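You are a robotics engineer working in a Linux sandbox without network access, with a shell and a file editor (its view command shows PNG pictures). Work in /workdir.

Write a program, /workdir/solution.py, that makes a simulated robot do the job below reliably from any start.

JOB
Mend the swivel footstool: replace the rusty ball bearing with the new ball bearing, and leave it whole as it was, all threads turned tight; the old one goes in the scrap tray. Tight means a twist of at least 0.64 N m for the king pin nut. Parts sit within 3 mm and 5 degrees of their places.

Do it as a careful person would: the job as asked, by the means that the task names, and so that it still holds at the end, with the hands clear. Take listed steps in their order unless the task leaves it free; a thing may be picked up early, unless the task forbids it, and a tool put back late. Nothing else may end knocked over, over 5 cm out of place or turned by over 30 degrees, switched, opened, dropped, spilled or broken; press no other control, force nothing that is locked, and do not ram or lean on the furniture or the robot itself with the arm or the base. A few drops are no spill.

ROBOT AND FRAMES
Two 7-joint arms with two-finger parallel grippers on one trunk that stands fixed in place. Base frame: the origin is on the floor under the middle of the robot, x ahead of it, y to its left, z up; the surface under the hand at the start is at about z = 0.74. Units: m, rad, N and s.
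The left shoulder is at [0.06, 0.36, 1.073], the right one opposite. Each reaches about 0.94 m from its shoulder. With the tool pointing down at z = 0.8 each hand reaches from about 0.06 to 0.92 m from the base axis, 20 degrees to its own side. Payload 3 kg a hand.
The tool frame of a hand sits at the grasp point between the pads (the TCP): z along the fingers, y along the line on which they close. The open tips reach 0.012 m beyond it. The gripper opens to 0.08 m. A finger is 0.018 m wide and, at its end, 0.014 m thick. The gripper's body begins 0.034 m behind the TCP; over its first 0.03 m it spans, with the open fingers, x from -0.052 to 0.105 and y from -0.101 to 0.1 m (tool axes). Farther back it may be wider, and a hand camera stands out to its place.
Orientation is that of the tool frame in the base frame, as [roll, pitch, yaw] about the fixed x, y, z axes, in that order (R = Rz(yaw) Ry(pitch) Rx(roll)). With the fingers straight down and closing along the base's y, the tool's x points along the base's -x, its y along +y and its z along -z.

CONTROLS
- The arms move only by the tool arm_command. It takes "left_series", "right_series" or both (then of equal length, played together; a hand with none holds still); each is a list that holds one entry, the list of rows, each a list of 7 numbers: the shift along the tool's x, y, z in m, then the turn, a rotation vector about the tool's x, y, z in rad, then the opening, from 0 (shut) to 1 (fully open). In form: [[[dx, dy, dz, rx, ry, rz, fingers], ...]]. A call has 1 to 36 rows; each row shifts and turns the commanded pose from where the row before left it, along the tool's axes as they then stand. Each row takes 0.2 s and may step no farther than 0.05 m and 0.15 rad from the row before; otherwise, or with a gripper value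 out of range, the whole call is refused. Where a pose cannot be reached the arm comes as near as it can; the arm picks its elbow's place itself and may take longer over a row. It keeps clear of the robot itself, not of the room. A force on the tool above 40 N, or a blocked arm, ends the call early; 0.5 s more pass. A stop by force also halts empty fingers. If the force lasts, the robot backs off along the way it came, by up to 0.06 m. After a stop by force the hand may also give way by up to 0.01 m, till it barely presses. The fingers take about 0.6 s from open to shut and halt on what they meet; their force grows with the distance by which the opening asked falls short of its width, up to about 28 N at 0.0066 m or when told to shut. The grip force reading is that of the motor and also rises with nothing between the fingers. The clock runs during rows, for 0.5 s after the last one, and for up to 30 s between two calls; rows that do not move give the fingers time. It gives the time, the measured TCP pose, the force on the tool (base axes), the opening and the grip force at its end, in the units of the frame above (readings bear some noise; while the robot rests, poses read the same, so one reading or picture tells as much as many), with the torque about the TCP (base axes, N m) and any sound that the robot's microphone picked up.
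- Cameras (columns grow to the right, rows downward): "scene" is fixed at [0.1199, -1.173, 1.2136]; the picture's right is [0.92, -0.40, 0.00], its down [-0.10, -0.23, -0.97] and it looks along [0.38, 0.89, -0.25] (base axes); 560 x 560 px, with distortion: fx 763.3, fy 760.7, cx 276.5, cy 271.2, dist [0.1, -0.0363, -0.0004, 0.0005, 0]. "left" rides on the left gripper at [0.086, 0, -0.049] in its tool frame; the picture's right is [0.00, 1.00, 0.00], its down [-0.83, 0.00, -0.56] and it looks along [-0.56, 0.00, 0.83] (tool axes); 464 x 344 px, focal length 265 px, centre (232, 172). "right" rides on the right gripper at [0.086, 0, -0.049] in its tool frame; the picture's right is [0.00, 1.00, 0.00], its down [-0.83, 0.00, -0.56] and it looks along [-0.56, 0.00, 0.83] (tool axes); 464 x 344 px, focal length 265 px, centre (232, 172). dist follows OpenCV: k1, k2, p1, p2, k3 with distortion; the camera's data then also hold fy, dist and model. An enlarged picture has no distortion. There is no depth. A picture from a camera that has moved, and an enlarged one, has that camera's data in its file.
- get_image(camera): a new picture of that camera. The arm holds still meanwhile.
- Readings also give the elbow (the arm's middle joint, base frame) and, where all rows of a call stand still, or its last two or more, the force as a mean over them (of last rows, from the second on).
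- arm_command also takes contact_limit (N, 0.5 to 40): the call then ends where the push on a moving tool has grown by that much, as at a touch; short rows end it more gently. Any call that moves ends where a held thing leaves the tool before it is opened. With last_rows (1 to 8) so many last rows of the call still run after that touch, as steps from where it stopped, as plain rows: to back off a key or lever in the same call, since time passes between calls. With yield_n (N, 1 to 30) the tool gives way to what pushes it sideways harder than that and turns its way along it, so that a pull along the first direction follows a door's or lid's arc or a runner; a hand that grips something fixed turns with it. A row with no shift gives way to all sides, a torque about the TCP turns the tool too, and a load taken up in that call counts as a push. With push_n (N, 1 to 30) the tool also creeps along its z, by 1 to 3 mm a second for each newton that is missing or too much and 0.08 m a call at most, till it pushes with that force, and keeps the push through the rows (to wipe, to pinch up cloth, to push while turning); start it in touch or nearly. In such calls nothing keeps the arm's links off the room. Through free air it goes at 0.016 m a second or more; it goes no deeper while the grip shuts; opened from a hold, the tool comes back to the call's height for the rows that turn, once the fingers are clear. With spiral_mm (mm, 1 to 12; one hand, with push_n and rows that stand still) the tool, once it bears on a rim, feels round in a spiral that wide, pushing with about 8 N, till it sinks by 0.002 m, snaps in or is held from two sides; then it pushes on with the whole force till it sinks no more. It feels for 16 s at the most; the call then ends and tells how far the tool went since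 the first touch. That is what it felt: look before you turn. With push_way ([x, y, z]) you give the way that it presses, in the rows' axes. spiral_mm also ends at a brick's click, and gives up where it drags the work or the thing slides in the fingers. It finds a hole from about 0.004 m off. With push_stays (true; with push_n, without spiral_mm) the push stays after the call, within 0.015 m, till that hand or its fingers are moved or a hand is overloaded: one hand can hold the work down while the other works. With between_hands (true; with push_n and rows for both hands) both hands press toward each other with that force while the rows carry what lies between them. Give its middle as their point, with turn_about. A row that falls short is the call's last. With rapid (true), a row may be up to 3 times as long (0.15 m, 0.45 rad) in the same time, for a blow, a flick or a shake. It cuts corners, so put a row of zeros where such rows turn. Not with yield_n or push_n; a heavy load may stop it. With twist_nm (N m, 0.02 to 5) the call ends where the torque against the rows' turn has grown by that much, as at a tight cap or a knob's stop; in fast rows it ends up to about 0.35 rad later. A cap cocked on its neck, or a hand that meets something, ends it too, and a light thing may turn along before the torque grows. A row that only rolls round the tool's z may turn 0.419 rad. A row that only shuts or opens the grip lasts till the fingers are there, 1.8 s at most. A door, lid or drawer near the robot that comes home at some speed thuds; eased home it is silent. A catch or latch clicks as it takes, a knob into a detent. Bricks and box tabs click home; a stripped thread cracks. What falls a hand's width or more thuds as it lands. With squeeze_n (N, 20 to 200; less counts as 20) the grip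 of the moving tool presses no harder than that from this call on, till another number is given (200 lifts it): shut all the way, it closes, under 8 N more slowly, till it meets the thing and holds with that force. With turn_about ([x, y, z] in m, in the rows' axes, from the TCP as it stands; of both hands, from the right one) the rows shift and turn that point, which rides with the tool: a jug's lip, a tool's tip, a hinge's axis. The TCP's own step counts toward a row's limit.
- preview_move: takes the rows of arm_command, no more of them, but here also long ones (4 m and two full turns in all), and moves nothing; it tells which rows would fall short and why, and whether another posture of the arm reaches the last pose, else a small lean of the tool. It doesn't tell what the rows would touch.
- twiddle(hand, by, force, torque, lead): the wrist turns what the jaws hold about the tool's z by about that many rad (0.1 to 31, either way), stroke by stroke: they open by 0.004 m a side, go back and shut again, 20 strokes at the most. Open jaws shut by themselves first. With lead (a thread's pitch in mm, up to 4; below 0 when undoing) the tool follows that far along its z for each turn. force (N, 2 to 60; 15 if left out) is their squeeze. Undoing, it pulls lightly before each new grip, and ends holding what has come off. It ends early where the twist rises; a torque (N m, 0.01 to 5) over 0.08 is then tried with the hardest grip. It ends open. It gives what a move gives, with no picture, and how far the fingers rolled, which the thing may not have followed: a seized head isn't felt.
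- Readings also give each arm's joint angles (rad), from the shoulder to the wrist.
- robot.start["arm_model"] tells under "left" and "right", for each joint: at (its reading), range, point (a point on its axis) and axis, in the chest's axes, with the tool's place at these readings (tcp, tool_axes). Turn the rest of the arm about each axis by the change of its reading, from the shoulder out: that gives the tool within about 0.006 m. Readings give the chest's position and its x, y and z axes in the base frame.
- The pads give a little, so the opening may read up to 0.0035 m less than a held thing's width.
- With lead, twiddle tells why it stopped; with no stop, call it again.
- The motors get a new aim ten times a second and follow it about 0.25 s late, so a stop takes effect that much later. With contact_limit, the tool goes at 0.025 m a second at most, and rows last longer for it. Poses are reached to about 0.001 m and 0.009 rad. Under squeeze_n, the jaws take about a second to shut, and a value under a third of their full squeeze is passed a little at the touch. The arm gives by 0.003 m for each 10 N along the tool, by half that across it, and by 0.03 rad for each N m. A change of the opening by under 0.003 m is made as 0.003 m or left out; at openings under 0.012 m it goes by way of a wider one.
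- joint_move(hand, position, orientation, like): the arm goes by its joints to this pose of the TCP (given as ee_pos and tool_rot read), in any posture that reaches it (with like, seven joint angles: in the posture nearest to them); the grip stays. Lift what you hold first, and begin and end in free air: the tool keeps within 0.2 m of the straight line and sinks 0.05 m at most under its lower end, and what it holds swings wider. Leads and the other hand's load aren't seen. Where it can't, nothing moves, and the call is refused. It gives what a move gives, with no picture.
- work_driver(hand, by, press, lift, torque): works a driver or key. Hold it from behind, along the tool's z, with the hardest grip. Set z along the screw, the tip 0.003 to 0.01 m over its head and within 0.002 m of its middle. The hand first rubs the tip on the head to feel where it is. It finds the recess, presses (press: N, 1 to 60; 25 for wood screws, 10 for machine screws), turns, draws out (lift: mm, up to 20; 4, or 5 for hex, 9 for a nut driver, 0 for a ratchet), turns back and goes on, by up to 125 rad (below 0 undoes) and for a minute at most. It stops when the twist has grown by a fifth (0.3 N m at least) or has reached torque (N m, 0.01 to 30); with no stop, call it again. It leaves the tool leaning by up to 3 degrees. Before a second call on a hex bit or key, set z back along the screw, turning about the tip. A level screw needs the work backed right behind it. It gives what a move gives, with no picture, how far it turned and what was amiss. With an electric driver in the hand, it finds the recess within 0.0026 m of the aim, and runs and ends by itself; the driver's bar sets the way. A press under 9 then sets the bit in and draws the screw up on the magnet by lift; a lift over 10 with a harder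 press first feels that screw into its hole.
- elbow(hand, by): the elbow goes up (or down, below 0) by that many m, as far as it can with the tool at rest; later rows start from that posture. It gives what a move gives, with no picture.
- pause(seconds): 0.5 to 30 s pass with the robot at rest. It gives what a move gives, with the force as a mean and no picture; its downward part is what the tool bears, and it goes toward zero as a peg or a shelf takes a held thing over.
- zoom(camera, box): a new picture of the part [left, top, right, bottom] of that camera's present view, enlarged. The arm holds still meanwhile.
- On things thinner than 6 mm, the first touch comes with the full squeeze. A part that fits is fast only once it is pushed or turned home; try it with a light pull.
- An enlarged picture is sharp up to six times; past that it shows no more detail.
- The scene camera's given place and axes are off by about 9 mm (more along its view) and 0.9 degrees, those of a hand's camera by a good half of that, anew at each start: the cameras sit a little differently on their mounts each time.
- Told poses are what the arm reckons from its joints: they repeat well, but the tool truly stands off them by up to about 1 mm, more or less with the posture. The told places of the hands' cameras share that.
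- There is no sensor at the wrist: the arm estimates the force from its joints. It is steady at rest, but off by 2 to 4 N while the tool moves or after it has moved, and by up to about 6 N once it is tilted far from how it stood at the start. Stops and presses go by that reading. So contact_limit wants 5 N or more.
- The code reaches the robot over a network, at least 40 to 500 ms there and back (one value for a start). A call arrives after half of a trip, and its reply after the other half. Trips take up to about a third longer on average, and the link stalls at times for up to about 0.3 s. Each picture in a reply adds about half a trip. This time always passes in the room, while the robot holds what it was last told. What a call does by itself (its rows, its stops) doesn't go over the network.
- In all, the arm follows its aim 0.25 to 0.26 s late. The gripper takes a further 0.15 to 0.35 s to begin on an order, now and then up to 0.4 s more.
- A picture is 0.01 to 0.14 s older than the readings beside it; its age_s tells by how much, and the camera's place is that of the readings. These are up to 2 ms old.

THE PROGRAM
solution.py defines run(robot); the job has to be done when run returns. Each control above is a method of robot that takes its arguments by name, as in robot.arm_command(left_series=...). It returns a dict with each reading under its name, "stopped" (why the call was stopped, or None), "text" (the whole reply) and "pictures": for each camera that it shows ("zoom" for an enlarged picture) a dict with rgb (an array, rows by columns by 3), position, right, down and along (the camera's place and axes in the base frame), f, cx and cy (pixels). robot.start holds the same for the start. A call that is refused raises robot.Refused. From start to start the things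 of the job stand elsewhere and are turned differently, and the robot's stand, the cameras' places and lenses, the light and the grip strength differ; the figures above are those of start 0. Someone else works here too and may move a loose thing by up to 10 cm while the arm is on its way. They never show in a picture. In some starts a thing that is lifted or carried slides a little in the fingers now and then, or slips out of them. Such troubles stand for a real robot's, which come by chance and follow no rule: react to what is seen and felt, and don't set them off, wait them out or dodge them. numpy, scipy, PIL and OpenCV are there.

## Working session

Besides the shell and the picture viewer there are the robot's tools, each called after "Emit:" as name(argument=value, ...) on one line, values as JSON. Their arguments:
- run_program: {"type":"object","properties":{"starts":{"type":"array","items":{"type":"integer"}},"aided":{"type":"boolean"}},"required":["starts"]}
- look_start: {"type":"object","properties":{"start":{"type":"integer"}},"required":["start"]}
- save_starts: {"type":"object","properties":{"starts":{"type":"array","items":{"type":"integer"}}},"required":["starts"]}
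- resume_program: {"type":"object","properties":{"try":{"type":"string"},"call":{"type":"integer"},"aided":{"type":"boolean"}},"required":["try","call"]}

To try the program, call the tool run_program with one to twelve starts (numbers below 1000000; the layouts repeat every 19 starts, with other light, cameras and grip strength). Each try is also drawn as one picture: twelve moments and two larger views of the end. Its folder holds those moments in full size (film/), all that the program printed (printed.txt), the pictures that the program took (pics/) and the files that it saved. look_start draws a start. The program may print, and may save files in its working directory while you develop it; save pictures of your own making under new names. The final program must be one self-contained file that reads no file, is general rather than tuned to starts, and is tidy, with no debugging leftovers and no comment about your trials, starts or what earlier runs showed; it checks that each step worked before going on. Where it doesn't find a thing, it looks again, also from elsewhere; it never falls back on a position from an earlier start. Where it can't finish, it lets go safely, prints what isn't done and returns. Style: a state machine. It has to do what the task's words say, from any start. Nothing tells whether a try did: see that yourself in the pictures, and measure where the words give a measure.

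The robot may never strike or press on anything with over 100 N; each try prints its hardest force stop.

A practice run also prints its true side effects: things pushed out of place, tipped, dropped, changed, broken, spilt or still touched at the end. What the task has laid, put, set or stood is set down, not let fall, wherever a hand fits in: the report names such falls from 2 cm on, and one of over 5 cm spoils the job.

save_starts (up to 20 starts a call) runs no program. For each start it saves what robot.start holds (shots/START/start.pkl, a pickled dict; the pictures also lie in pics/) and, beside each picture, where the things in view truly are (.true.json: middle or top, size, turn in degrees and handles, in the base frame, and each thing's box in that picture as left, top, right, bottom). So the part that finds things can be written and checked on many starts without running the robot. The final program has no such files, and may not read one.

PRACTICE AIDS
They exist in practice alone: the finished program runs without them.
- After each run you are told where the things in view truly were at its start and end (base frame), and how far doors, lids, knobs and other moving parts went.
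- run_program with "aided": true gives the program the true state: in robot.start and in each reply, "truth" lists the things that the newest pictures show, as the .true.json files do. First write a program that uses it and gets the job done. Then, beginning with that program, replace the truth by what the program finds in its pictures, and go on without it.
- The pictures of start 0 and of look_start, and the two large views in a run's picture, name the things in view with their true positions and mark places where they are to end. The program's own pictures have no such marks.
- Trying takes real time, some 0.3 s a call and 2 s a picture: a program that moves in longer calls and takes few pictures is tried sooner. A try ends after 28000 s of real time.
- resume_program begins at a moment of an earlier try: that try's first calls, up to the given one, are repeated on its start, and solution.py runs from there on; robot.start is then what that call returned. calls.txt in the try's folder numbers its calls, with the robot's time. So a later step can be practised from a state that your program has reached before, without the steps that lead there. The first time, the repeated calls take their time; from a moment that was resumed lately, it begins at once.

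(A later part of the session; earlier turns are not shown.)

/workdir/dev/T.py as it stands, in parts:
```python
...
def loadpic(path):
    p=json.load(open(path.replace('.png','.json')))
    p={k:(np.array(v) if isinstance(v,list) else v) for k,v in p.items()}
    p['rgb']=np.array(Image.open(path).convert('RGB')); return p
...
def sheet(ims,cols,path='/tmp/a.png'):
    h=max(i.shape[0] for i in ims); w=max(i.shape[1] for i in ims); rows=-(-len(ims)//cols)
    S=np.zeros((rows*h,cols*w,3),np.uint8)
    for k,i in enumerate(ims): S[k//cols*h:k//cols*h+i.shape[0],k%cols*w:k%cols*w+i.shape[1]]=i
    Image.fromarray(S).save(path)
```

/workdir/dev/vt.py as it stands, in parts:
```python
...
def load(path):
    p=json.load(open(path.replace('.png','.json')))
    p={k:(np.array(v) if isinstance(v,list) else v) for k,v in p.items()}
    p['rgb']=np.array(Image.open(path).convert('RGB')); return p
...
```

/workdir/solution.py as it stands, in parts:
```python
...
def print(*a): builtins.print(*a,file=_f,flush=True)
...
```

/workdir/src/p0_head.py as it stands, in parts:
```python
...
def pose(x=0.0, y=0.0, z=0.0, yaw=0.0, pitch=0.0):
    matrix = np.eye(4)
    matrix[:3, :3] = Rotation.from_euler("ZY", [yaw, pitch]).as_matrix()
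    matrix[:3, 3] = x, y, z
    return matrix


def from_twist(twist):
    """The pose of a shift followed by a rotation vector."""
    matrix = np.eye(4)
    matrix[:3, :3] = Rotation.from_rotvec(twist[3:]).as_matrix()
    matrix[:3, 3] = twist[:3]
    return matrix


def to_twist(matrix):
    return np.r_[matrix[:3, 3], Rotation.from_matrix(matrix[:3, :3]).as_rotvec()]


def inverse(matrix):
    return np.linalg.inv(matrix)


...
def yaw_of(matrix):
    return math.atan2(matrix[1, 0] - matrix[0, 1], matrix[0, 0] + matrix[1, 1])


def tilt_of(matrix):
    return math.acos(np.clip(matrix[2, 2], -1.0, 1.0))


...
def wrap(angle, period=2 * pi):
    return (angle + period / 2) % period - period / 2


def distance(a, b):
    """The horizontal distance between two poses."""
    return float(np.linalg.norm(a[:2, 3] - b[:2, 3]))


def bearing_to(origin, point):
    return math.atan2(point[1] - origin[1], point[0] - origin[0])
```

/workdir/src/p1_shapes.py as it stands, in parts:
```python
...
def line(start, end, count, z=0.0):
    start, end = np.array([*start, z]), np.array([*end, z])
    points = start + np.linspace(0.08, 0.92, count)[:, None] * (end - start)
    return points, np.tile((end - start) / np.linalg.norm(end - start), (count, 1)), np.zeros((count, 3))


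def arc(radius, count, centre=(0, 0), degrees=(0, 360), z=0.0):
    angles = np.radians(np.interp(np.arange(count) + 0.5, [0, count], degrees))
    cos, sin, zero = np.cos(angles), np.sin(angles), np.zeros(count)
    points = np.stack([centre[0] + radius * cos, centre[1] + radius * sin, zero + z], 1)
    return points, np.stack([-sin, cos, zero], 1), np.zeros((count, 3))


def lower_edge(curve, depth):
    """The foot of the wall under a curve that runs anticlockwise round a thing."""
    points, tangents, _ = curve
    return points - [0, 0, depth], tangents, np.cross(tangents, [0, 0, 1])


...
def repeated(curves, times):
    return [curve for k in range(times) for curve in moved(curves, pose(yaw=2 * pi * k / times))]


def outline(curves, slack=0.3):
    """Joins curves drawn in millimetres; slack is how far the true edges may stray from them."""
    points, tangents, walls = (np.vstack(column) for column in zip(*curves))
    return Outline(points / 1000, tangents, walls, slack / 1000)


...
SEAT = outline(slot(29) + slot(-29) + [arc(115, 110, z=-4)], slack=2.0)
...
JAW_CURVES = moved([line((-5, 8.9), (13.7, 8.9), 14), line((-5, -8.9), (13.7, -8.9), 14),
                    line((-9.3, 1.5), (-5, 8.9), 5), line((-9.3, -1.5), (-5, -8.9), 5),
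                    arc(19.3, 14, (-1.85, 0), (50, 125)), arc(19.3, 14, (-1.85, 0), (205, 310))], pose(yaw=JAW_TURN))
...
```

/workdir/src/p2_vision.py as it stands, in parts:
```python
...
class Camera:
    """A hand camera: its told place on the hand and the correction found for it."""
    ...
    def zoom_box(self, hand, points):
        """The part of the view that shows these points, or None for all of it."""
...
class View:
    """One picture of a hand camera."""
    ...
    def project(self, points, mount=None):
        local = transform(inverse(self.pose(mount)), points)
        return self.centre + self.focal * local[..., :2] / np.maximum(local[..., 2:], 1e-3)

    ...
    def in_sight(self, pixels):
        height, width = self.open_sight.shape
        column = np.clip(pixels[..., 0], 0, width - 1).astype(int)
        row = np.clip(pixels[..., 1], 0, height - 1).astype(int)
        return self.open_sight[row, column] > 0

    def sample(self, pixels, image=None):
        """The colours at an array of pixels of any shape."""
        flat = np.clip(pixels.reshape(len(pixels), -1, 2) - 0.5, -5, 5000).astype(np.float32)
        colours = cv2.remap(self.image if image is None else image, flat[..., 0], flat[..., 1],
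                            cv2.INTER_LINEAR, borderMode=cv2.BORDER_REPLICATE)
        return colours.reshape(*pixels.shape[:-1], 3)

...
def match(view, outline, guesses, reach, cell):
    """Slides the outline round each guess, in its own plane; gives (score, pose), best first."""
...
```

View /tmp/a.png

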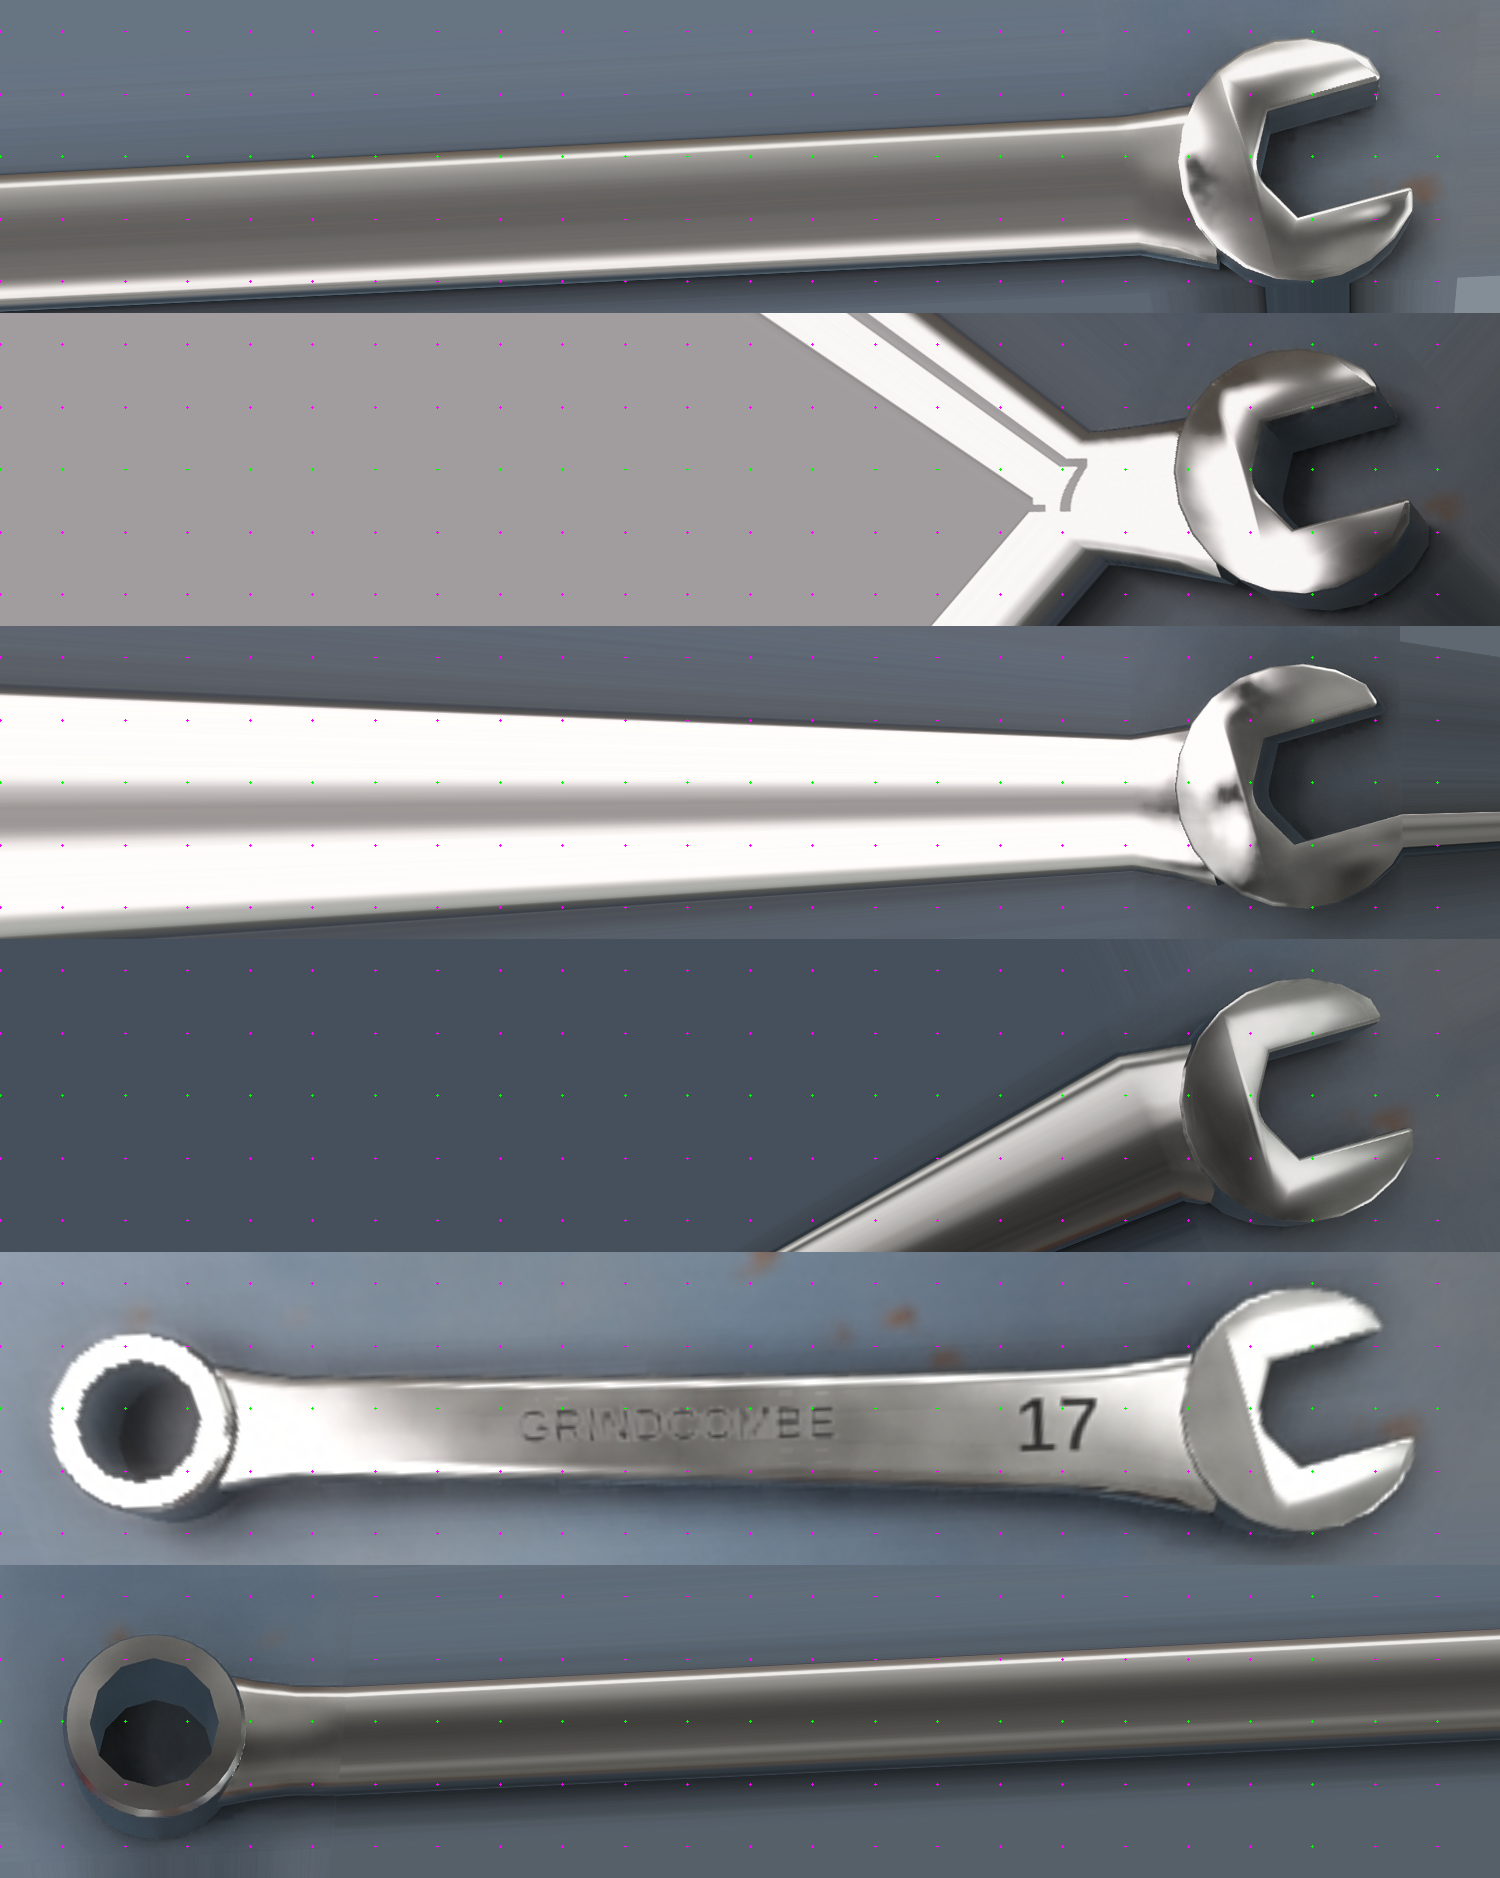

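```bash
cd /workdir/src && cat >> p1_shapes.py <<'EOF'
SHANK = [line((x0, side * w0 - 2.3), (x1, side * w1 - 2.3), count, z=-2) for side in (-1, 1)
         for x0, w0, x1, w1, count in ((-165, 7.6, -100, 8.2, 16), (-100, 8.2, -45, 9.2, 14), (-45, 9.2, -22, 11.8, 5))]
SPANNER = outline(JAW_CURVES + SHANK + [arc(14, 22, (-185, -2.3), z=4), arc(9.8, 16, (-185, -2.3), z=4)], slack=1.0)


EOF
cat > p3_arm.py <<'EOF'
# ---------------------------------------------------------------- arms

class Setback(Exception):
    """A step went wrong in a way that a fresh attempt may mend."""


class Lost(Setback):
    """The thing in hand has slipped out of the fingers."""


class Arm:
    """One arm with its gripper and camera."""

    TOOL_AXES = np.array([-1.0, 1.0, -1.0])
    WRIST_BEHIND, WRIST_ASIDE = 0.207, 0.088
    FULL_OPENING = 0.08

    def __init__(self, robot, side, team):
        start = robot.start
        model = start["arm_model"][side]
        self.robot, self.side, self.team = robot, side, team
        self.shoulder = start["chest position"] + np.array(model["point"][1]) @ np.array(start["chest axes"])
        self.roll_range = np.sort(np.array(model["range"][6]) * np.sign(model["axis"][6][2]))
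        self.read(start)
        self.aim = self.pose
        self.opening = self.FULL_OPENING
        self.camera = Camera(start["pictures"][side], self.pose)
        self.load = None
        team.append(self)

    def read(self, reply):
        side = self.side
        self.pose = pose(*reply[f"{side}_ee_pos"])
        self.pose[:3, :3] = Rotation.from_euler("xyz", reply[f"{side}_tool_rot"]).as_matrix() * self.TOOL_AXES
        self.force = np.array(reply[f"{side}_contact_force"])
        self.torque = np.array(reply[f"{side}_ft_torque"])
        self.width = reply[f"{side}_gripper_width"]
        self.squeeze = reply[f"{side}_grip_force"]

    def take_reply(self, reply):
        """Takes in the readings of both arms; a stop sets every aim to the measured pose."""
        DBG.reply = reply  #dbg
        for arm in self.team:
            arm.read(reply)
            if reply["stopped"]:
                arm.aim = arm.pose
        if reply["stopped"] and "as much as was asked" not in reply["stopped"]: log(self.side, "STOP", reply["stopped"][:150], fmt(self.pose), self.force)  #dbg
        if self.load and self.width < self.load.width - 0.008:
            lost, self.load = self.load, None
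            self.aim = self.pose
            raise Lost(f"the {lost.name} slipped out of the fingers")
        return reply["stopped"]

    def roll(self, hand):
        """The wrist's last joint at this pose, as the hand's turn away from the arm's direction."""
        middle = self.roll_range.mean()
        return middle + wrap(yaw_of(hand) - bearing_to(self.shoulder, hand[:3, 3]) - middle)

    def stretch(self, hand):
        """How far the wrist is from the shoulder at this pose."""
        axis = hand[:3, 2]
        span = hand[:3, 3] + self.WRIST_BEHIND * axis - self.shoulder
        along = span @ axis
        return math.hypot(along, np.linalg.norm(span - along * axis) - self.WRIST_ASIDE)

    def reaches(self, hand, stretch=0.70, margin=0.12):
        low, high = self.roll_range
        return 0.27 < self.stretch(hand) < stretch and low + margin < self.roll(hand) < high - margin

    def route(self, goal, step):
        """Poses on a straight way to the goal, turning the way that the wrist allows."""
        ends = []
        for hand in (self.aim, goal):
            yaw = bearing_to(self.shoulder, hand[:3, 3]) + self.roll(hand)
            ends.append(np.r_[hand[:3, 3], yaw, to_twist(pose(yaw=-yaw) @ hand)[3:]])
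        change = ends[1] - ends[0]
        turn = abs(change[3]) + np.linalg.norm(change[4:])
        count = max(1, math.ceil(max(np.linalg.norm(change[:3]) / step, turn / 0.14)))
        stops = (ends[0] + change * k / count for k in range(1, count + 1))
        return [pose(*stop[:4]) @ from_twist(np.r_[0, 0, 0, stop[4:]]) for stop in stops]

    def play(self, poses, **options):
        """Runs through the poses; gives the reason if the robot stopped on the way."""
        poses = [*poses, poses[-1]]
        for first in range(0, len(poses), 36):
            rows = []
            for hand in poses[first:first + 36]:
                twist = to_twist(inverse(self.aim) @ hand) * np.tile(self.TOOL_AXES, 2)
                rows.append([*twist.tolist(), self.opening / self.FULL_OPENING])
                self.aim = hand
            stopped = self.take_reply(self.robot.arm_command(**{f"{self.side}_series": [rows]}, **options))
            if stopped:
                return stopped
            miss = to_twist(inverse(self.aim) @ self.pose)
            if np.linalg.norm(miss[:3]) > 0.02 or np.linalg.norm(miss[3:]) > 0.1:
                log("SHORT", self.side, fmt(self.aim), fmt(self.pose), DBG.reply[self.side + "_joint angles"], DBG.reply["text"][-300:])  #dbg
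                self.aim = self.pose
                raise Setback(f"the {self.side} arm fell short of its way")
        return None

    def go(self, goal, step=None):
        """Moves through free air."""
        stopped = self.play(self.route(goal, step or (0.03 if self.load else 0.045)))
        if stopped:
            raise Setback(f"the {self.side} arm was stopped: {stopped}")

    def settle(self, goal, within=0.0004):
        """Goes to the goal and works off the error that the arm is left with."""
        self.go(goal)
        for _ in range(5):
            miss = to_twist(inverse(self.pose) @ goal)
            if np.linalg.norm(miss[:3]) < within and np.linalg.norm(miss[3:]) < 0.01:
                break
            self.go(self.aim @ from_twist(0.8 * miss))

    def feel(self, shift, limit=6.0, step=0.002):
        """Shifts the hand slowly; tells whether it touched something on the way."""
        return bool(self.play(self.route(pose(*shift) @ self.aim, step), contact_limit=limit))

    def set_fingers(self, opening):
        self.opening = float(np.clip(opening, 0.0, self.FULL_OPENING))
        self.play([self.aim] * 2)

    def look(self, points=None):
        """A picture of the hand camera, enlarged on the given points where that helps."""
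        return self.look_into(None if points is None else self.camera.zoom_box(self.pose, points))

    def look_into(self, box):
        if box:
            reply = self.robot.zoom(camera=self.side, box=box)
        else:
            reply = self.robot.get_image(camera=self.side)
        DBG.picture(reply, self)  #dbg
        return View(reply["pictures"]["zoom" if box else self.side], self.camera, self.width)


EOF
cd /workdir; cat > dev/dbg.py <<'EOF'
np.set_printoptions(precision=2, suppress=True, linewidth=200)
import pickle as _pk, time as _tm
class _D:
    def __init__(s): s.reply={}; s.n=0; s.truth=[]; s.f=open('log.txt','w'); s.meta=[]; s.t0=_tm.time()
    def picture(s,reply,arm):
        s.n+=1; s.truth=reply.get('truth',[])
        p=[v for v in reply['pictures'].values()][0]
        s.meta.append(dict(n=s.n,side=arm.side,width=arm.width,mount=arm.camera.mount.copy(),on_hand=arm.camera.on_hand,position=np.array(p['position']),f=p['f'],truth=s.truth))
        _pk.dump(s.meta,open('meta.pkl','wb'))
    def true(s,name):
        return ' '.join('TRUE(%s %s° tilt %s)'%(' '.join('%.0f'%(1000*c) for c in t['centre']),t['yaw'],t['tilt']) for t in s.truth if name in t['name'] and 'centre' in t)
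DBG=_D()
def log(*a): print('%6.1f p%d'%(DBG.reply.get('time',0),DBG.n),*a,file=DBG.f,flush=True)
def fmt(T): return 'None' if T is None else '(%.1f %.1f %.1f|%.1f° t%.1f)'%(*(T[:3,3]*1000),math.degrees(yaw_of(T)),math.degrees(tilt_of(T)))
EOF
cat > build.sh <<'EOF'
#!/bin/bash
# ./build.sh [extra]  -> development build; ./build.sh final -> clean build
cd /workdir
if [ "$1" = final ]; then cat src/p[0-9]*.py | grep -v '#dbg$' > solution.py
else cat src/p[0-9]*.py dev/dbg.py $1 > solution.py; fi
python3 -m py_compile solution.py
EOF
chmod +x build.sh; cat > dev/e2.py <<'EOF'
def run(robot):
    team=[]; L=Arm(robot,'left',team); R=Arm(robot,'right',team)
    for arm,y in ((R,-0.16),(L,0.34)):
        for x in (0.48,0.68):
            T=pose(x,y,1.08,0,radians(34 if x<0.5 else 26)); log(arm.stretch(T)); arm.go(T); arm.look(); log(fmt(arm.pose),DBG.reply[arm.side+'_joint angles'])
        if arm is R: R.go(pose(0.36,-0.45,1.08))
EOF
./build.sh dev/e2.py
```

```text
(no output)
```

Emit:
run_program(starts=[0,1,2,3,4,5,6,7,8,9], aided=true)

```text
start 0: the program ran to its end; ended at 14 s after 9 calls; force stops 0; side effects: none; picture: runs/020_start0/film.png
truly, at the start (base frame, m): footstool base middle [0.582, 0.161, 0.812], turned -78.0 degrees; new ball bearing middle [0.629, -0.108, 0.745], turned -116.0 degrees; bearing ring middle [0.582, 0.161, 0.862], turned -78.0 degrees; seat cross middle [0.582, 0.161, 0.871], turned -78.0 degrees; round wooden seat middle [0.582, 0.161, 0.886], turned -78.0 degrees; rusty ball bearing middle [0.582, 0.161, 0.853], turned -78.0 degrees; swivel scrap top [0.64, -0.254, 0.744], turned -83.0 degrees; spanner middle [0.495, -0.21, 0.745], turned -111.0 degrees; scrap tray middle [0.64, -0.254, 0.752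], turned -83.0 degrees; leaflet middle [0.823, -0.259, 0.873], turned -89.0 degrees
truly, at the end (base frame, m): footstool base middle [0.582, 0.161, 0.812], turned -78.0 degrees; new ball bearing middle [0.629, -0.108, 0.745], turned -116.0 degrees; bearing ring middle [0.582, 0.161, 0.862], turned -78.0 degrees; seat cross middle [0.582, 0.161, 0.871], turned -78.0 degrees; round wooden seat middle [0.582, 0.161, 0.886], turned -78.0 degrees; rusty ball bearing middle [0.582, 0.161, 0.853], turned -78.0 degrees; swivel scrap top [0.64, -0.254, 0.744], turned -83.0 degrees; spanner middle [0.495, -0.21, 0.745], turned -111.0 degrees

start 1: the program ran to its end; ended at 12 s after 9 calls; force stops 0; side effects: none; picture: runs/020_start1/film.png
truly, at the start (base frame, m): footstool base middle [0.572, 0.247, 0.812], turned 5.0 degrees; new ball bearing middle [0.743, 0.01, 0.745], turned -92.0 degrees; bearing ring middle [0.572, 0.247, 0.862], turned 5.0 degrees; seat cross middle [0.572, 0.247, 0.871], turned 5.0 degrees; round wooden seat middle [0.572, 0.247, 0.886], turned 5.0 degrees; king pin nut middle [0.572, 0.247, 0.88], turned 5.0 degrees; rusty ball bearing middle [0.572, 0.247, 0.853], turned 5.0 degrees; swivel scrap top [0.715, -0.127, 0.744], turned -86.0 degrees; spanner middle [0.587, -0.032, 0.745], turned -85.0 degrees; scrap tray middle [0.715, -0.127, 0.752], turned -86.0 degrees
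truly, at the end (base frame, m): footstool base middle [0.572, 0.247, 0.812], turned 5.0 degrees; new ball bearing middle [0.743, 0.01, 0.745], turned -92.0 degrees; bearing ring middle [0.572, 0.247, 0.862], turned 5.0 degrees; seat cross middle [0.572, 0.247, 0.871], turned 5.0 degrees; round wooden seat middle [0.572, 0.247, 0.886], turned 5.0 degrees; rusty ball bearing middle [0.572, 0.247, 0.853], turned 5.0 degrees; swivel scrap top [0.715, -0.127, 0.744], turned -86.0 degrees

start 2: the program ran to its end; ended at 12 s after 9 calls; force stops 0; side effects: none; picture: runs/020_start2/film.png
truly, at the start (base frame, m): footstool base middle [0.785, 0.167, 0.812], turned -19.0 degrees; new ball bearing middle [0.701, -0.126, 0.745], turned -69.0 degrees; seat cross middle [0.785, 0.167, 0.871], turned -19.0 degrees; round wooden seat middle [0.785, 0.167, 0.886], turned -19.0 degrees; swivel scrap top [0.677, -0.242, 0.744], turned -90.0 degrees; scrap tray middle [0.677, -0.242, 0.752], turned -90.0 degrees; spanner middle [0.556, -0.2, 0.745], turned -75.0 degrees; leaflet middle [0.897, -0.273, 0.873], turned -91.0 degrees
truly, at the end (base frame, m): footstool base middle [0.785, 0.167, 0.812], turned -19.0 degrees; new ball bearing middle [0.701, -0.126, 0.745], turned -69.0 degrees; seat cross middle [0.785, 0.167, 0.871], turned -19.0 degrees; round wooden seat middle [0.785, 0.167, 0.886], turned -19.0 degrees; swivel scrap top [0.677, -0.242, 0.744], turned -90.0 degrees

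start 3: the program ran to its end; ended at 15 s after 9 calls; force stops 0; side effects: none; picture: runs/020_start3/film.png
truly, at the start (base frame, m): footstool base middle [0.606, 0.281, 0.812], turned -8.0 degrees; new ball bearing middle [0.717, 0.013, 0.745], turned -103.0 degrees; seat cross middle [0.606, 0.281, 0.871], turned -8.0 degrees; round wooden seat middle [0.606, 0.281, 0.886], turned -8.0 degrees; swivel scrap top [0.711, -0.14, 0.744], turned -92.0 degrees; spanner middle [0.587, -0.025, 0.745], turned -109.0 degrees; scrap tray middle [0.711, -0.14, 0.752], turned -92.0 degrees
truly, at the end (base frame, m): footstool base middle [0.606, 0.281, 0.812], turned -8.0 degrees; new ball bearing middle [0.717, 0.013, 0.745], turned -103.0 degrees; bearing ring middle [0.606, 0.281, 0.862], turned -8.0 degrees; seat cross middle [0.606, 0.281, 0.871], turned -8.0 degrees; round wooden seat middle [0.606, 0.281, 0.886], turned -8.0 degrees; swivel scrap top [0.711, -0.14, 0.744], turned -92.0 degrees

start 4: the program ran to its end; ended at 11 s after 9 calls; force stops 0; side effects: none; picture: runs/020_start4/film.png
truly, at the start (base frame, m): footstool base middle [0.677, 0.19, 0.812], turned -85.0 degrees; new ball bearing middle [0.762, -0.062, 0.745], turned -79.0 degrees; seat cross middle [0.677, 0.19, 0.871], turned -85.0 degrees; round wooden seat middle [0.677, 0.19, 0.886], turned -85.0 degrees; king pin nut middle [0.677, 0.19, 0.88], turned -85.0 degrees; swivel scrap top [0.794, -0.293, 0.744], turned -103.0 degrees; spanner middle [0.609, -0.216, 0.745], turned -56.0 degrees; scrap tray middle [0.794, -0.293, 0.752], turned -103.0 degrees
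truly, at the end (base frame, m): footstool base middle [0.677, 0.19, 0.812], turned -85.0 degrees; new ball bearing middle [0.762, -0.062, 0.745], turned -79.0 degrees; bearing ring middle [0.677, 0.19, 0.862], turned -85.0 degrees; seat cross middle [0.677, 0.19, 0.871], turned -85.0 degrees; round wooden seat middle [0.677, 0.19, 0.886], turned -85.0 degrees; swivel scrap top [0.794, -0.293, 0.744], turned -103.0 degrees

start 5: the program ran to its end; ended at 12 s after 9 calls; force stops 0; side effects: none; picture: runs/020_start5/film.png
truly, at the start (base frame, m): footstool base middle [0.77, 0.299, 0.812], turned -82.0 degrees; new ball bearing middle [0.767, -0.019, 0.745], turned -123.0 degrees; bearing ring middle [0.77, 0.299, 0.862], turned -82.0 degrees; seat cross middle [0.77, 0.299, 0.871], turned -82.0 degrees; round wooden seat middle [0.77, 0.299, 0.886], turned -82.0 degrees; rusty ball bearing middle [0.77, 0.299, 0.853], turned -82.0 degrees; swivel scrap top [0.769, -0.163, 0.744], turned -115.0 degrees; spanner middle [0.618, -0.084, 0.745], turned -79.0 degrees
truly, at the end (base frame, m): footstool base middle [0.77, 0.299, 0.812], turned -82.0 degrees; new ball bearing middle [0.767, -0.019, 0.745], turned -123.0 degrees; bearing ring middle [0.77, 0.299, 0.862], turned -82.0 degrees; seat cross middle [0.77, 0.299, 0.871], turned -82.0 degrees; round wooden seat middle [0.77, 0.299, 0.886], turned -82.0 degrees; rusty ball bearing middle [0.77, 0.299, 0.853], turned -82.0 degrees; swivel scrap top [0.769, -0.163, 0.744], turned -115.0 degrees

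start 6: the program ran to its end; ended at 15 s after 9 calls; force stops 0; side effects: none; picture: runs/020_start6/film.png
truly, at the start (base frame, m): footstool base middle [0.579, 0.332, 0.812], turned -44.0 degrees; new ball bearing middle [0.632, 0.056, 0.745], turned -81.0 degrees; seat cross middle [0.579, 0.332, 0.871], turned -44.0 degrees; round wooden seat middle [0.579, 0.332, 0.886], turned -44.0 degrees; swivel scrap top [0.64, -0.137, 0.744], turned -97.0 degrees; spanner middle [0.51, -0.007, 0.745], turned -79.0 degrees; leaflet middle [0.837, -0.138, 0.873], turned -95.0 degrees; scrap tray middle [0.64, -0.137, 0.752], turned -97.0 degrees
truly, at the end (base frame, m): footstool base middle [0.579, 0.332, 0.812], turned -44.0 degrees; new ball bearing middle [0.632, 0.056, 0.745], turned -81.0 degrees; bearing ring middle [0.579, 0.332, 0.862], turned -44.0 degrees; seat cross middle [0.579, 0.332, 0.871], turned -44.0 degrees; round wooden seat middle [0.579, 0.332, 0.886], turned -44.0 degrees; swivel scrap top [0.64, -0.137, 0.744], turned -97.0 degrees

start 7: the program ran to its end; ended at 11 s after 9 calls; force stops 0; side effects: none; picture: runs/020_start7/film.png
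truly, at the start (base frame, m): footstool base middle [0.585, 0.172, 0.812], turned -20.0 degrees; new ball bearing middle [0.69, -0.076, 0.745], turned -119.0 degrees; seat cross middle [0.585, 0.172, 0.871], turned -20.0 degrees; round wooden seat middle [0.585, 0.172, 0.886], turned -20.0 degrees; swivel scrap top [0.692, -0.275, 0.744], turned -99.0 degrees; spanner middle [0.578, -0.211, 0.745], turned -86.0 degrees; scrap tray middle [0.692, -0.275, 0.752], turned -99.0 degrees
truly, at the end (base frame, m): footstool base middle [0.585, 0.172, 0.812], turned -20.0 degrees; new ball bearing middle [0.69, -0.076, 0.745], turned -119.0 degrees; bearing ring middle [0.585, 0.172, 0.862], turned -20.0 degrees; seat cross middle [0.585, 0.172, 0.871], turned -20.0 degrees; round wooden seat middle [0.585, 0.172, 0.886], turned -20.0 degrees; king pin nut middle [0.585, 0.172, 0.88], turned -20.0 degrees; swivel scrap top [0.692, -0.275, 0.744], turned -99.0 degrees

start 8: the program ran to its end; ended at 11 s after 9 calls; force stops 0; side effects: none; picture: runs/020_start8/film.png
truly, at the start (base frame, m): footstool base middle [0.589, 0.23, 0.812], turned -43.0 degrees; new ball bearing middle [0.599, -0.097, 0.745], turned -106.0 degrees; seat cross middle [0.589, 0.23, 0.871], turned -43.0 degrees; round wooden seat middle [0.589, 0.23, 0.886], turned -43.0 degrees; king pin nut middle [0.589, 0.23, 0.88], turned -43.0 degrees; swivel scrap top [0.645, -0.206, 0.744], turned -90.0 degrees; spanner middle [0.507, -0.103, 0.745], turned -81.0 degrees
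truly, at the end (base frame, m): footstool base middle [0.589, 0.23, 0.812], turned -43.0 degrees; new ball bearing middle [0.599, -0.097, 0.745], turned -106.0 degrees; bearing ring middle [0.589, 0.23, 0.862], turned -43.0 degrees; seat cross middle [0.589, 0.23, 0.871], turned -43.0 degrees; round wooden seat middle [0.589, 0.23, 0.886], turned -43.0 degrees; king pin nut middle [0.589, 0.23, 0.88], turned -43.0 degrees; swivel scrap top [0.645, -0.206, 0.744], turned -90.0 degrees

start 9: the program ran to its end; ended at 12 s after 9 calls; force stops 0; side effects: none; picture: runs/020_start9/film.png
truly, at the start (base frame, m): footstool base middle [0.682, 0.331, 0.812], turned -91.0 degrees; new ball bearing middle [0.793, 0.135, 0.745], turned -85.0 degrees; seat cross middle [0.682, 0.331, 0.871], turned -91.0 degrees; round wooden seat middle [0.682, 0.331, 0.886], turned -91.0 degrees; swivel scrap top [0.737, -0.062, 0.744], turned -93.0 degrees; spanner middle [0.613, -0.03, 0.745], turned -82.0 degrees; scrap tray middle [0.737, -0.062, 0.752], turned -93.0 degrees
truly, at the end (base frame, m): footstool base middle [0.682, 0.331, 0.812], turned -91.0 degrees; new ball bearing middle [0.793, 0.135, 0.745], turned -85.0 degrees; bearing ring middle [0.682, 0.331, 0.862], turned -91.0 degrees; seat cross middle [0.682, 0.331, 0.871], turned -91.0 degrees; round wooden seat middle [0.682, 0.331, 0.886], turned -91.0 degrees; swivel scrap top [0.737, -0.062, 0.744], turned -93.0 degrees
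```

```bash
cd /workdir; cat >> dev/T.py <<'EOF'
class Run:
    def __init__(s,name):
        s.d=name if os.path.isdir(name) else glob.glob(f'/workdir/runs/{name}*')[0]
        s.meta=pickle.load(open(glob.glob(s.d+'/**/meta.pkl',recursive=True)[0],'rb'))
        fs=[f for f in sorted(glob.glob(s.d+'/pics/*.png'),key=lambda f:int(os.path.basename(f).split('_')[0])) if not os.path.basename(f).startswith('000_')]
        s.fs=fs[-len(s.meta):]
    def view(s,n,mount=None):
        m=s.meta[n-1]; p=loadpic(s.fs[n-1]); assert np.abs(p['position']-m['position']).max()<1e-3,(n,s.fs[n-1])
        c=Camera.__new__(Camera); c.on_hand=m['on_hand']; c.mount=m['mount'] if mount is None else mount; c.focal=264.6; c.centre=np.array([232.,172]); c.size=np.array([464,344]); c.spread=Camera.MOUNT_SPREAD
        return View(p,c,m['width'])
    def true(s,name,n=None):
        for m in (s.meta if n is None else [s.meta[n-1]]):
            for t in m['truth']:
                if name in t['name'] and 'centre' in t: return pose(*t['centre'],radians(t['yaw']))
def pics(run,ns,cols=4,sc=0.8):
    r=Run(run); ims=[]
    for n in ns:
        im=cv2.resize(np.array(Image.open(r.fs[n-1]).convert('RGB')),None,fx=sc,fy=sc,interpolation=cv2.INTER_AREA); cv2.putText(im,str(n),(3,16),0,0.55,(255,255,0),1,cv2.LINE_AA); ims.append(im)
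    sheet(ims,cols)
EOF
cat > dev/t3.py <<'EOF'
exec(open('/workdir/dev/T.py').read())
ims=[]
for st in range(10):
    r=Run(f'020_start{st}')
    for n in (3,4,1,2): ims.append(cv2.resize(np.rot90(r.view(n).image.astype(np.uint8),2).copy(),None,fx=.42,fy=.42,interpolation=cv2.INTER_AREA))
sheet(ims,8)
EOF
python3 dev/t3.py; cat runs/020_start0/log.txt
```

```text
   0.0 p0 0.5446110766338552
   2.0 p1 (480.5 -159.9 1080.1|0.2° t34.0) [0.312, 0.098, 0.044, 1.892, 0.192, 1.712, 0.325]
   2.0 p1 0.6974769856965498
   4.7 p2 (679.9 -159.7 1080.1|-0.1° t25.9) [0.262, 0.705, 0.016, 0.969, 0.115, 1.902, 0.29]
   8.6 p2 0.5161214250655211
  10.7 p3 (480.4 340.0 1080.0|0.2° t33.8) [0.0, -0.007, 0.037, 2.019, 0.023, 1.721, 0.035]
  10.7 p3 0.6730289606318778
  13.4 p4 (680.3 340.3 1079.8|0.2° t26.0) [0.007, 0.567, 0.031, 1.192, -0.002, 1.836, 0.038]
```

View /tmp/a.png

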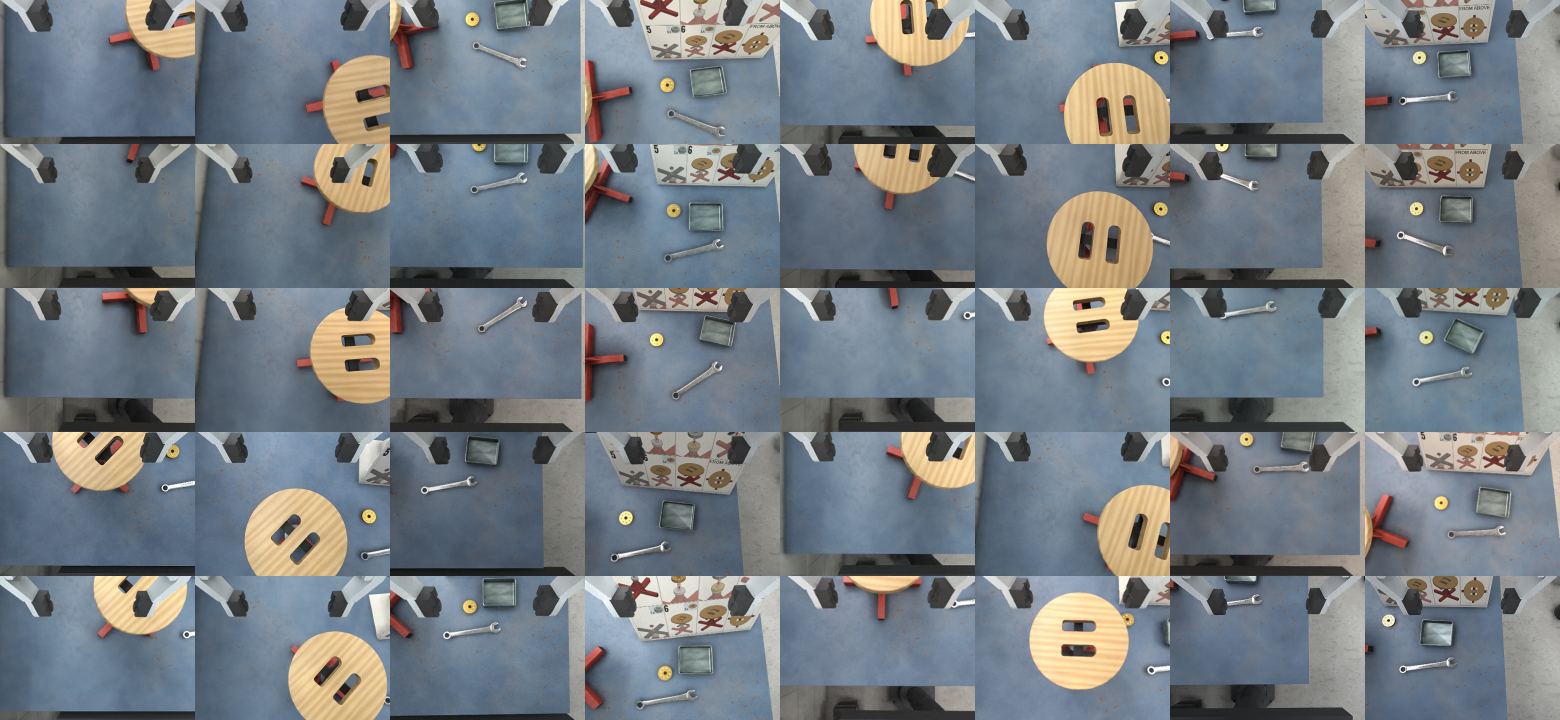

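```bash
cd /workdir/src && python3 - <<'EOF'
s=open('p1_shapes.py').read().rstrip('\n')+'\n'
s+='''TRAY_SIDES = [line((-60, -50), (60, -50), 16), line((60, -50), (60, 50), 14)]
TRAY = outline(repeated(TRAY_SIDES + [lower_edge(side, 25) for side in TRAY_SIDES]
                        + [line((-57, -47), (57, -47), 16), line((57, -47), (57, 47), 14)], 2), slack=1.0)


def disc(radius, bore, thickness):
    rim = arc(radius, 56)
    return outline([rim, lower_edge(rim, thickness), arc(bore, 28)])


BEARING = disc(25, 6.5, 10)
RING = disc(28, 6.5, 9)


'''
open('p1_shapes.py','w').write(s)
EOF
cat > p4_table.py <<'EOF'
# ---------------------------------------------------------------- the table

TABLE = 0.74


def tint(colours):
    """Colour without brightness: log red and log blue over green."""
    logs = np.log(np.asarray(colours, np.float32) + 8.0)
    return logs[..., ::2] - logs[..., 1:2]


class TableMap:
    """Where bare table has been seen."""

    CELL = 0.005

    def __init__(self):
        x, y = np.meshgrid(np.arange(0.1, 1.2, self.CELL), np.arange(-0.7, 0.9, self.CELL), indexing="ij")
        self.points = np.dstack([x, y, np.full_like(x, TABLE)])
        self.bare = np.zeros(x.shape, bool)

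    def add(self, view):
        """Marks the large even patch that has the colour most common in this view."""
        pixels = view.project(self.points)
        seen = view.in_sight(pixels)
        colours = cv2.medianBlur(view.sample(pixels, cv2.medianBlur(view.image, 5)), 3)
        tints = tint(colours)
        counts, reds, blues = np.histogram2d(*tints[seen].T, bins=40, range=[[-1, 1], [-1, 1]])
        counts = cv2.GaussianBlur(counts, (0, 0), 1.0) * (blues[None, :-1] > reds[:-1, None] + 0.08)
        red, blue = np.unravel_index(counts.argmax(), counts.shape)
        alike = np.linalg.norm(tints - [reds[red] + 0.025, blues[blue] + 0.025], axis=2) < 0.19
        logs = np.log(colours + 8.0)
        contrast = cv2.morphologyEx(logs, cv2.MORPH_GRADIENT, np.ones((3, 3))).max(2)
        _, patches = cv2.connectedComponents((seen & alike & (contrast < 0.12)).astype(np.uint8), connectivity=4)
        sizes = np.bincount(patches[patches > 0], minlength=2)
        patch = (patches == sizes.argmax()) & (patches > 0)
        self.bare |= cv2.morphologyEx(patch.astype(np.uint8), cv2.MORPH_CLOSE, np.ones((5, 5))) > 0

    def within(self, centre, radius):
        return np.linalg.norm(self.points[..., :2] - centre[:2], axis=2) < radius

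    def clearance(self, free):
        """A function that gives the distance from points to the nearest cell that is not free."""
        distances = cv2.distanceTransform(free.astype(np.uint8), cv2.DIST_L2, 5) * self.CELL

        def at(points):
            cells = np.round((np.asarray(points)[..., :2] - self.points[0, 0, :2]) / self.CELL).astype(int)
            cells = np.clip(cells, 0, np.array(free.shape) - 1)
            return distances[cells[..., 0], cells[..., 1]]
        return at


EOF
cd /workdir; cat > dev/t3.py <<'EOF'
exec(open('/workdir/dev/T.py').read())
ims=[]
for st in range(10):
    r=Run(f'020_start{st}'); M=TableMap(); rgb=np.zeros(M.points.shape,np.uint8)
    for n in (1,3,4,2):
        v=r.view(n); M.add(v); px=v.project(M.points); ok=v.in_sight(px); rgb[ok]=v.sample(px)[ok]
    rgb[M.bare]=rgb[M.bare]*[.6,1,.6]; ims.append(rgb[::-1,::-1])
    for name,o,h,sym,rad,ns,cell in (('seat',SEAT,0.169,1,0.115,(3,4),0.004),('new',BEARING,0.01,0,.025,(1,2),0.002),('spanner',SPANNER,0.0064,1,.1,(1,2),0.003),('tray',TRAY,0.025,2,.06,(1,2),0.003)):
        T=r.true('wooden' if name=='seat' else name); out=''
        if name=='spanner': T=T@pose(0.0915)
        for n in ns:
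            v=r.view(n); t=time.time()
            eye=v.pose(); z=TABLE+h; c=eye[:3,3]+eye[:3,2]*(z-eye[2,3])/eye[2,2]
            yaws=[0] if sym==0 else np.arange(0,2*pi/sym,1.6*cell/(rad if name!='seat' else 0.04))
            m=match(v,o,[pose(*c,a) for a in yaws],0.9*(eye[2,3]-z),cell)
            good=[s for s,p in m if distance(p,T)<0.025]; bad=[s for s,p in m if distance(p,T)>=0.025]
            out+=' | %.2f vs %.2f %.1fs'%(max(good or [0]),max(bad or [0]),time.time()-t)
        print(st,name,out,end='   ')
    print()
sheet(ims,5)
EOF
python3 dev/t3.py
```

```text
0 seat  | 0.20 vs 0.17 0.6s | 0.48 vs 0.25 0.6s   0 new  | 0.89 vs 0.41 0.1s | 0.88 vs 0.45 0.1s   0 spanner  | 0.68 vs 0.56 7.4s | 0.63 vs 0.50 7.4s   0 tray  | 0.60 vs 0.38 2.7s | 0.61 vs 0.49 1.5s   
1 seat  | 0.42 vs 0.24 0.7s | 0.66 vs 0.30 0.5s   1 new  | 0.00 vs 0.44 0.1s | 0.90 vs 0.40 0.1s   1 spanner  | 0.51 vs 0.44 4.3s | 0.65 vs 0.55 5.3s   1 tray  | 0.33 vs 0.32 2.4s | 0.65 vs 0.47 1.8s   
2 seat  | 0.00 vs 0.14 0.7s | 0.32 vs 0.16 0.5s   2 new  | 0.45 vs 0.40 0.1s | 0.85 vs 0.43 0.1s   2 spanner  | 0.74 vs 0.52 4.6s | 0.62 vs 0.51 5.2s   2 tray  | 0.44 vs 0.37 1.4s | 0.66 vs 0.53 1.6s   
3 seat  | 0.36 vs 0.20 0.5s | 0.72 vs 0.28 0.4s   3 new  | 0.36 vs 0.41 0.1s | 0.90 vs 0.40 0.1s   3 spanner  | 0.47 vs 0.34 4.0s | 0.68 vs 0.56 3.6s   3 tray  | 0.36 vs 0.33 1.1s | 0.64 vs 0.49 1.1s   
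4 seat  | 0.00 vs 0.16 0.4s | 0.64 vs 0.30 0.4s   4 new  | 0.00 vs 0.44 0.1s | 0.88 vs 0.40 0.1s   4 spanner  | 0.72 vs 0.53 3.6s | 0.68 vs 0.55 3.7s   4 tray  | 0.00 vs 0.40 1.2s | 0.61 vs 0.39 1.2s   
5 seat  | 0.00 vs 0.15 0.5s | 0.65 vs 0.34 0.4s   5 new  | 0.00 vs 0.41 0.1s | 0.87 vs 0.45 0.1s   5 spanner  | 0.62 vs 0.48 3.5s | 0.70 vs 0.57 3.5s   5 tray  | 0.00 vs 0.38 1.5s | 0.73 vs 0.39 1.6s   
6 seat  | 0.47 vs 0.27 0.7s | 0.73 vs 0.30 0.5s   6 new  | 0.00 vs 0.37 0.1s | 0.90 vs 0.40 0.1s   6 spanner  | 0.74 vs 0.58 7.0s | 0.62 vs 0.57 4.5s   6 tray  | 0.66 vs 0.44 1.4s | 0.60 vs 0.47 1.6s   
7 seat  | 0.23 vs 0.16 0.5s | 0.55 vs 0.31 0.8s   7 new  | 0.87 vs 0.42 0.1s | 0.87 vs 0.42 0.1s   7 spanner  | 0.67 vs 0.54 6.8s | 0.62 vs 0.50 4.9s   7 tray  | 0.34 vs 0.39 1.4s | 0.63 vs 0.50 1.4s   
8 seat  | 0.36 vs 0.17 0.5s | 0.71 vs 0.33 0.5s   8 new  | 0.87 vs 0.40 0.1s | 0.85 vs 0.37 0.1s   8 spanner  | 0.71 vs 0.56 4.2s | 0.59 vs 0.57 4.2s   8 tray  | 0.69 vs 0.41 1.5s | 0.58 vs 0.45 1.3s   
9 seat  | 0.12 vs 0.17 0.5s | 0.86 vs 0.32 0.5s   9 new  | 0.00 vs 0.34 0.1s | 0.90 vs 0.36 0.1s   9 spanner  | 0.46 vs 0.32 4.8s | 0.66 vs 0.53 3.5s   9 tray  | 0.00 vs 0.38 1.2s | 0.62 vs 0.47 1.2s   
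```

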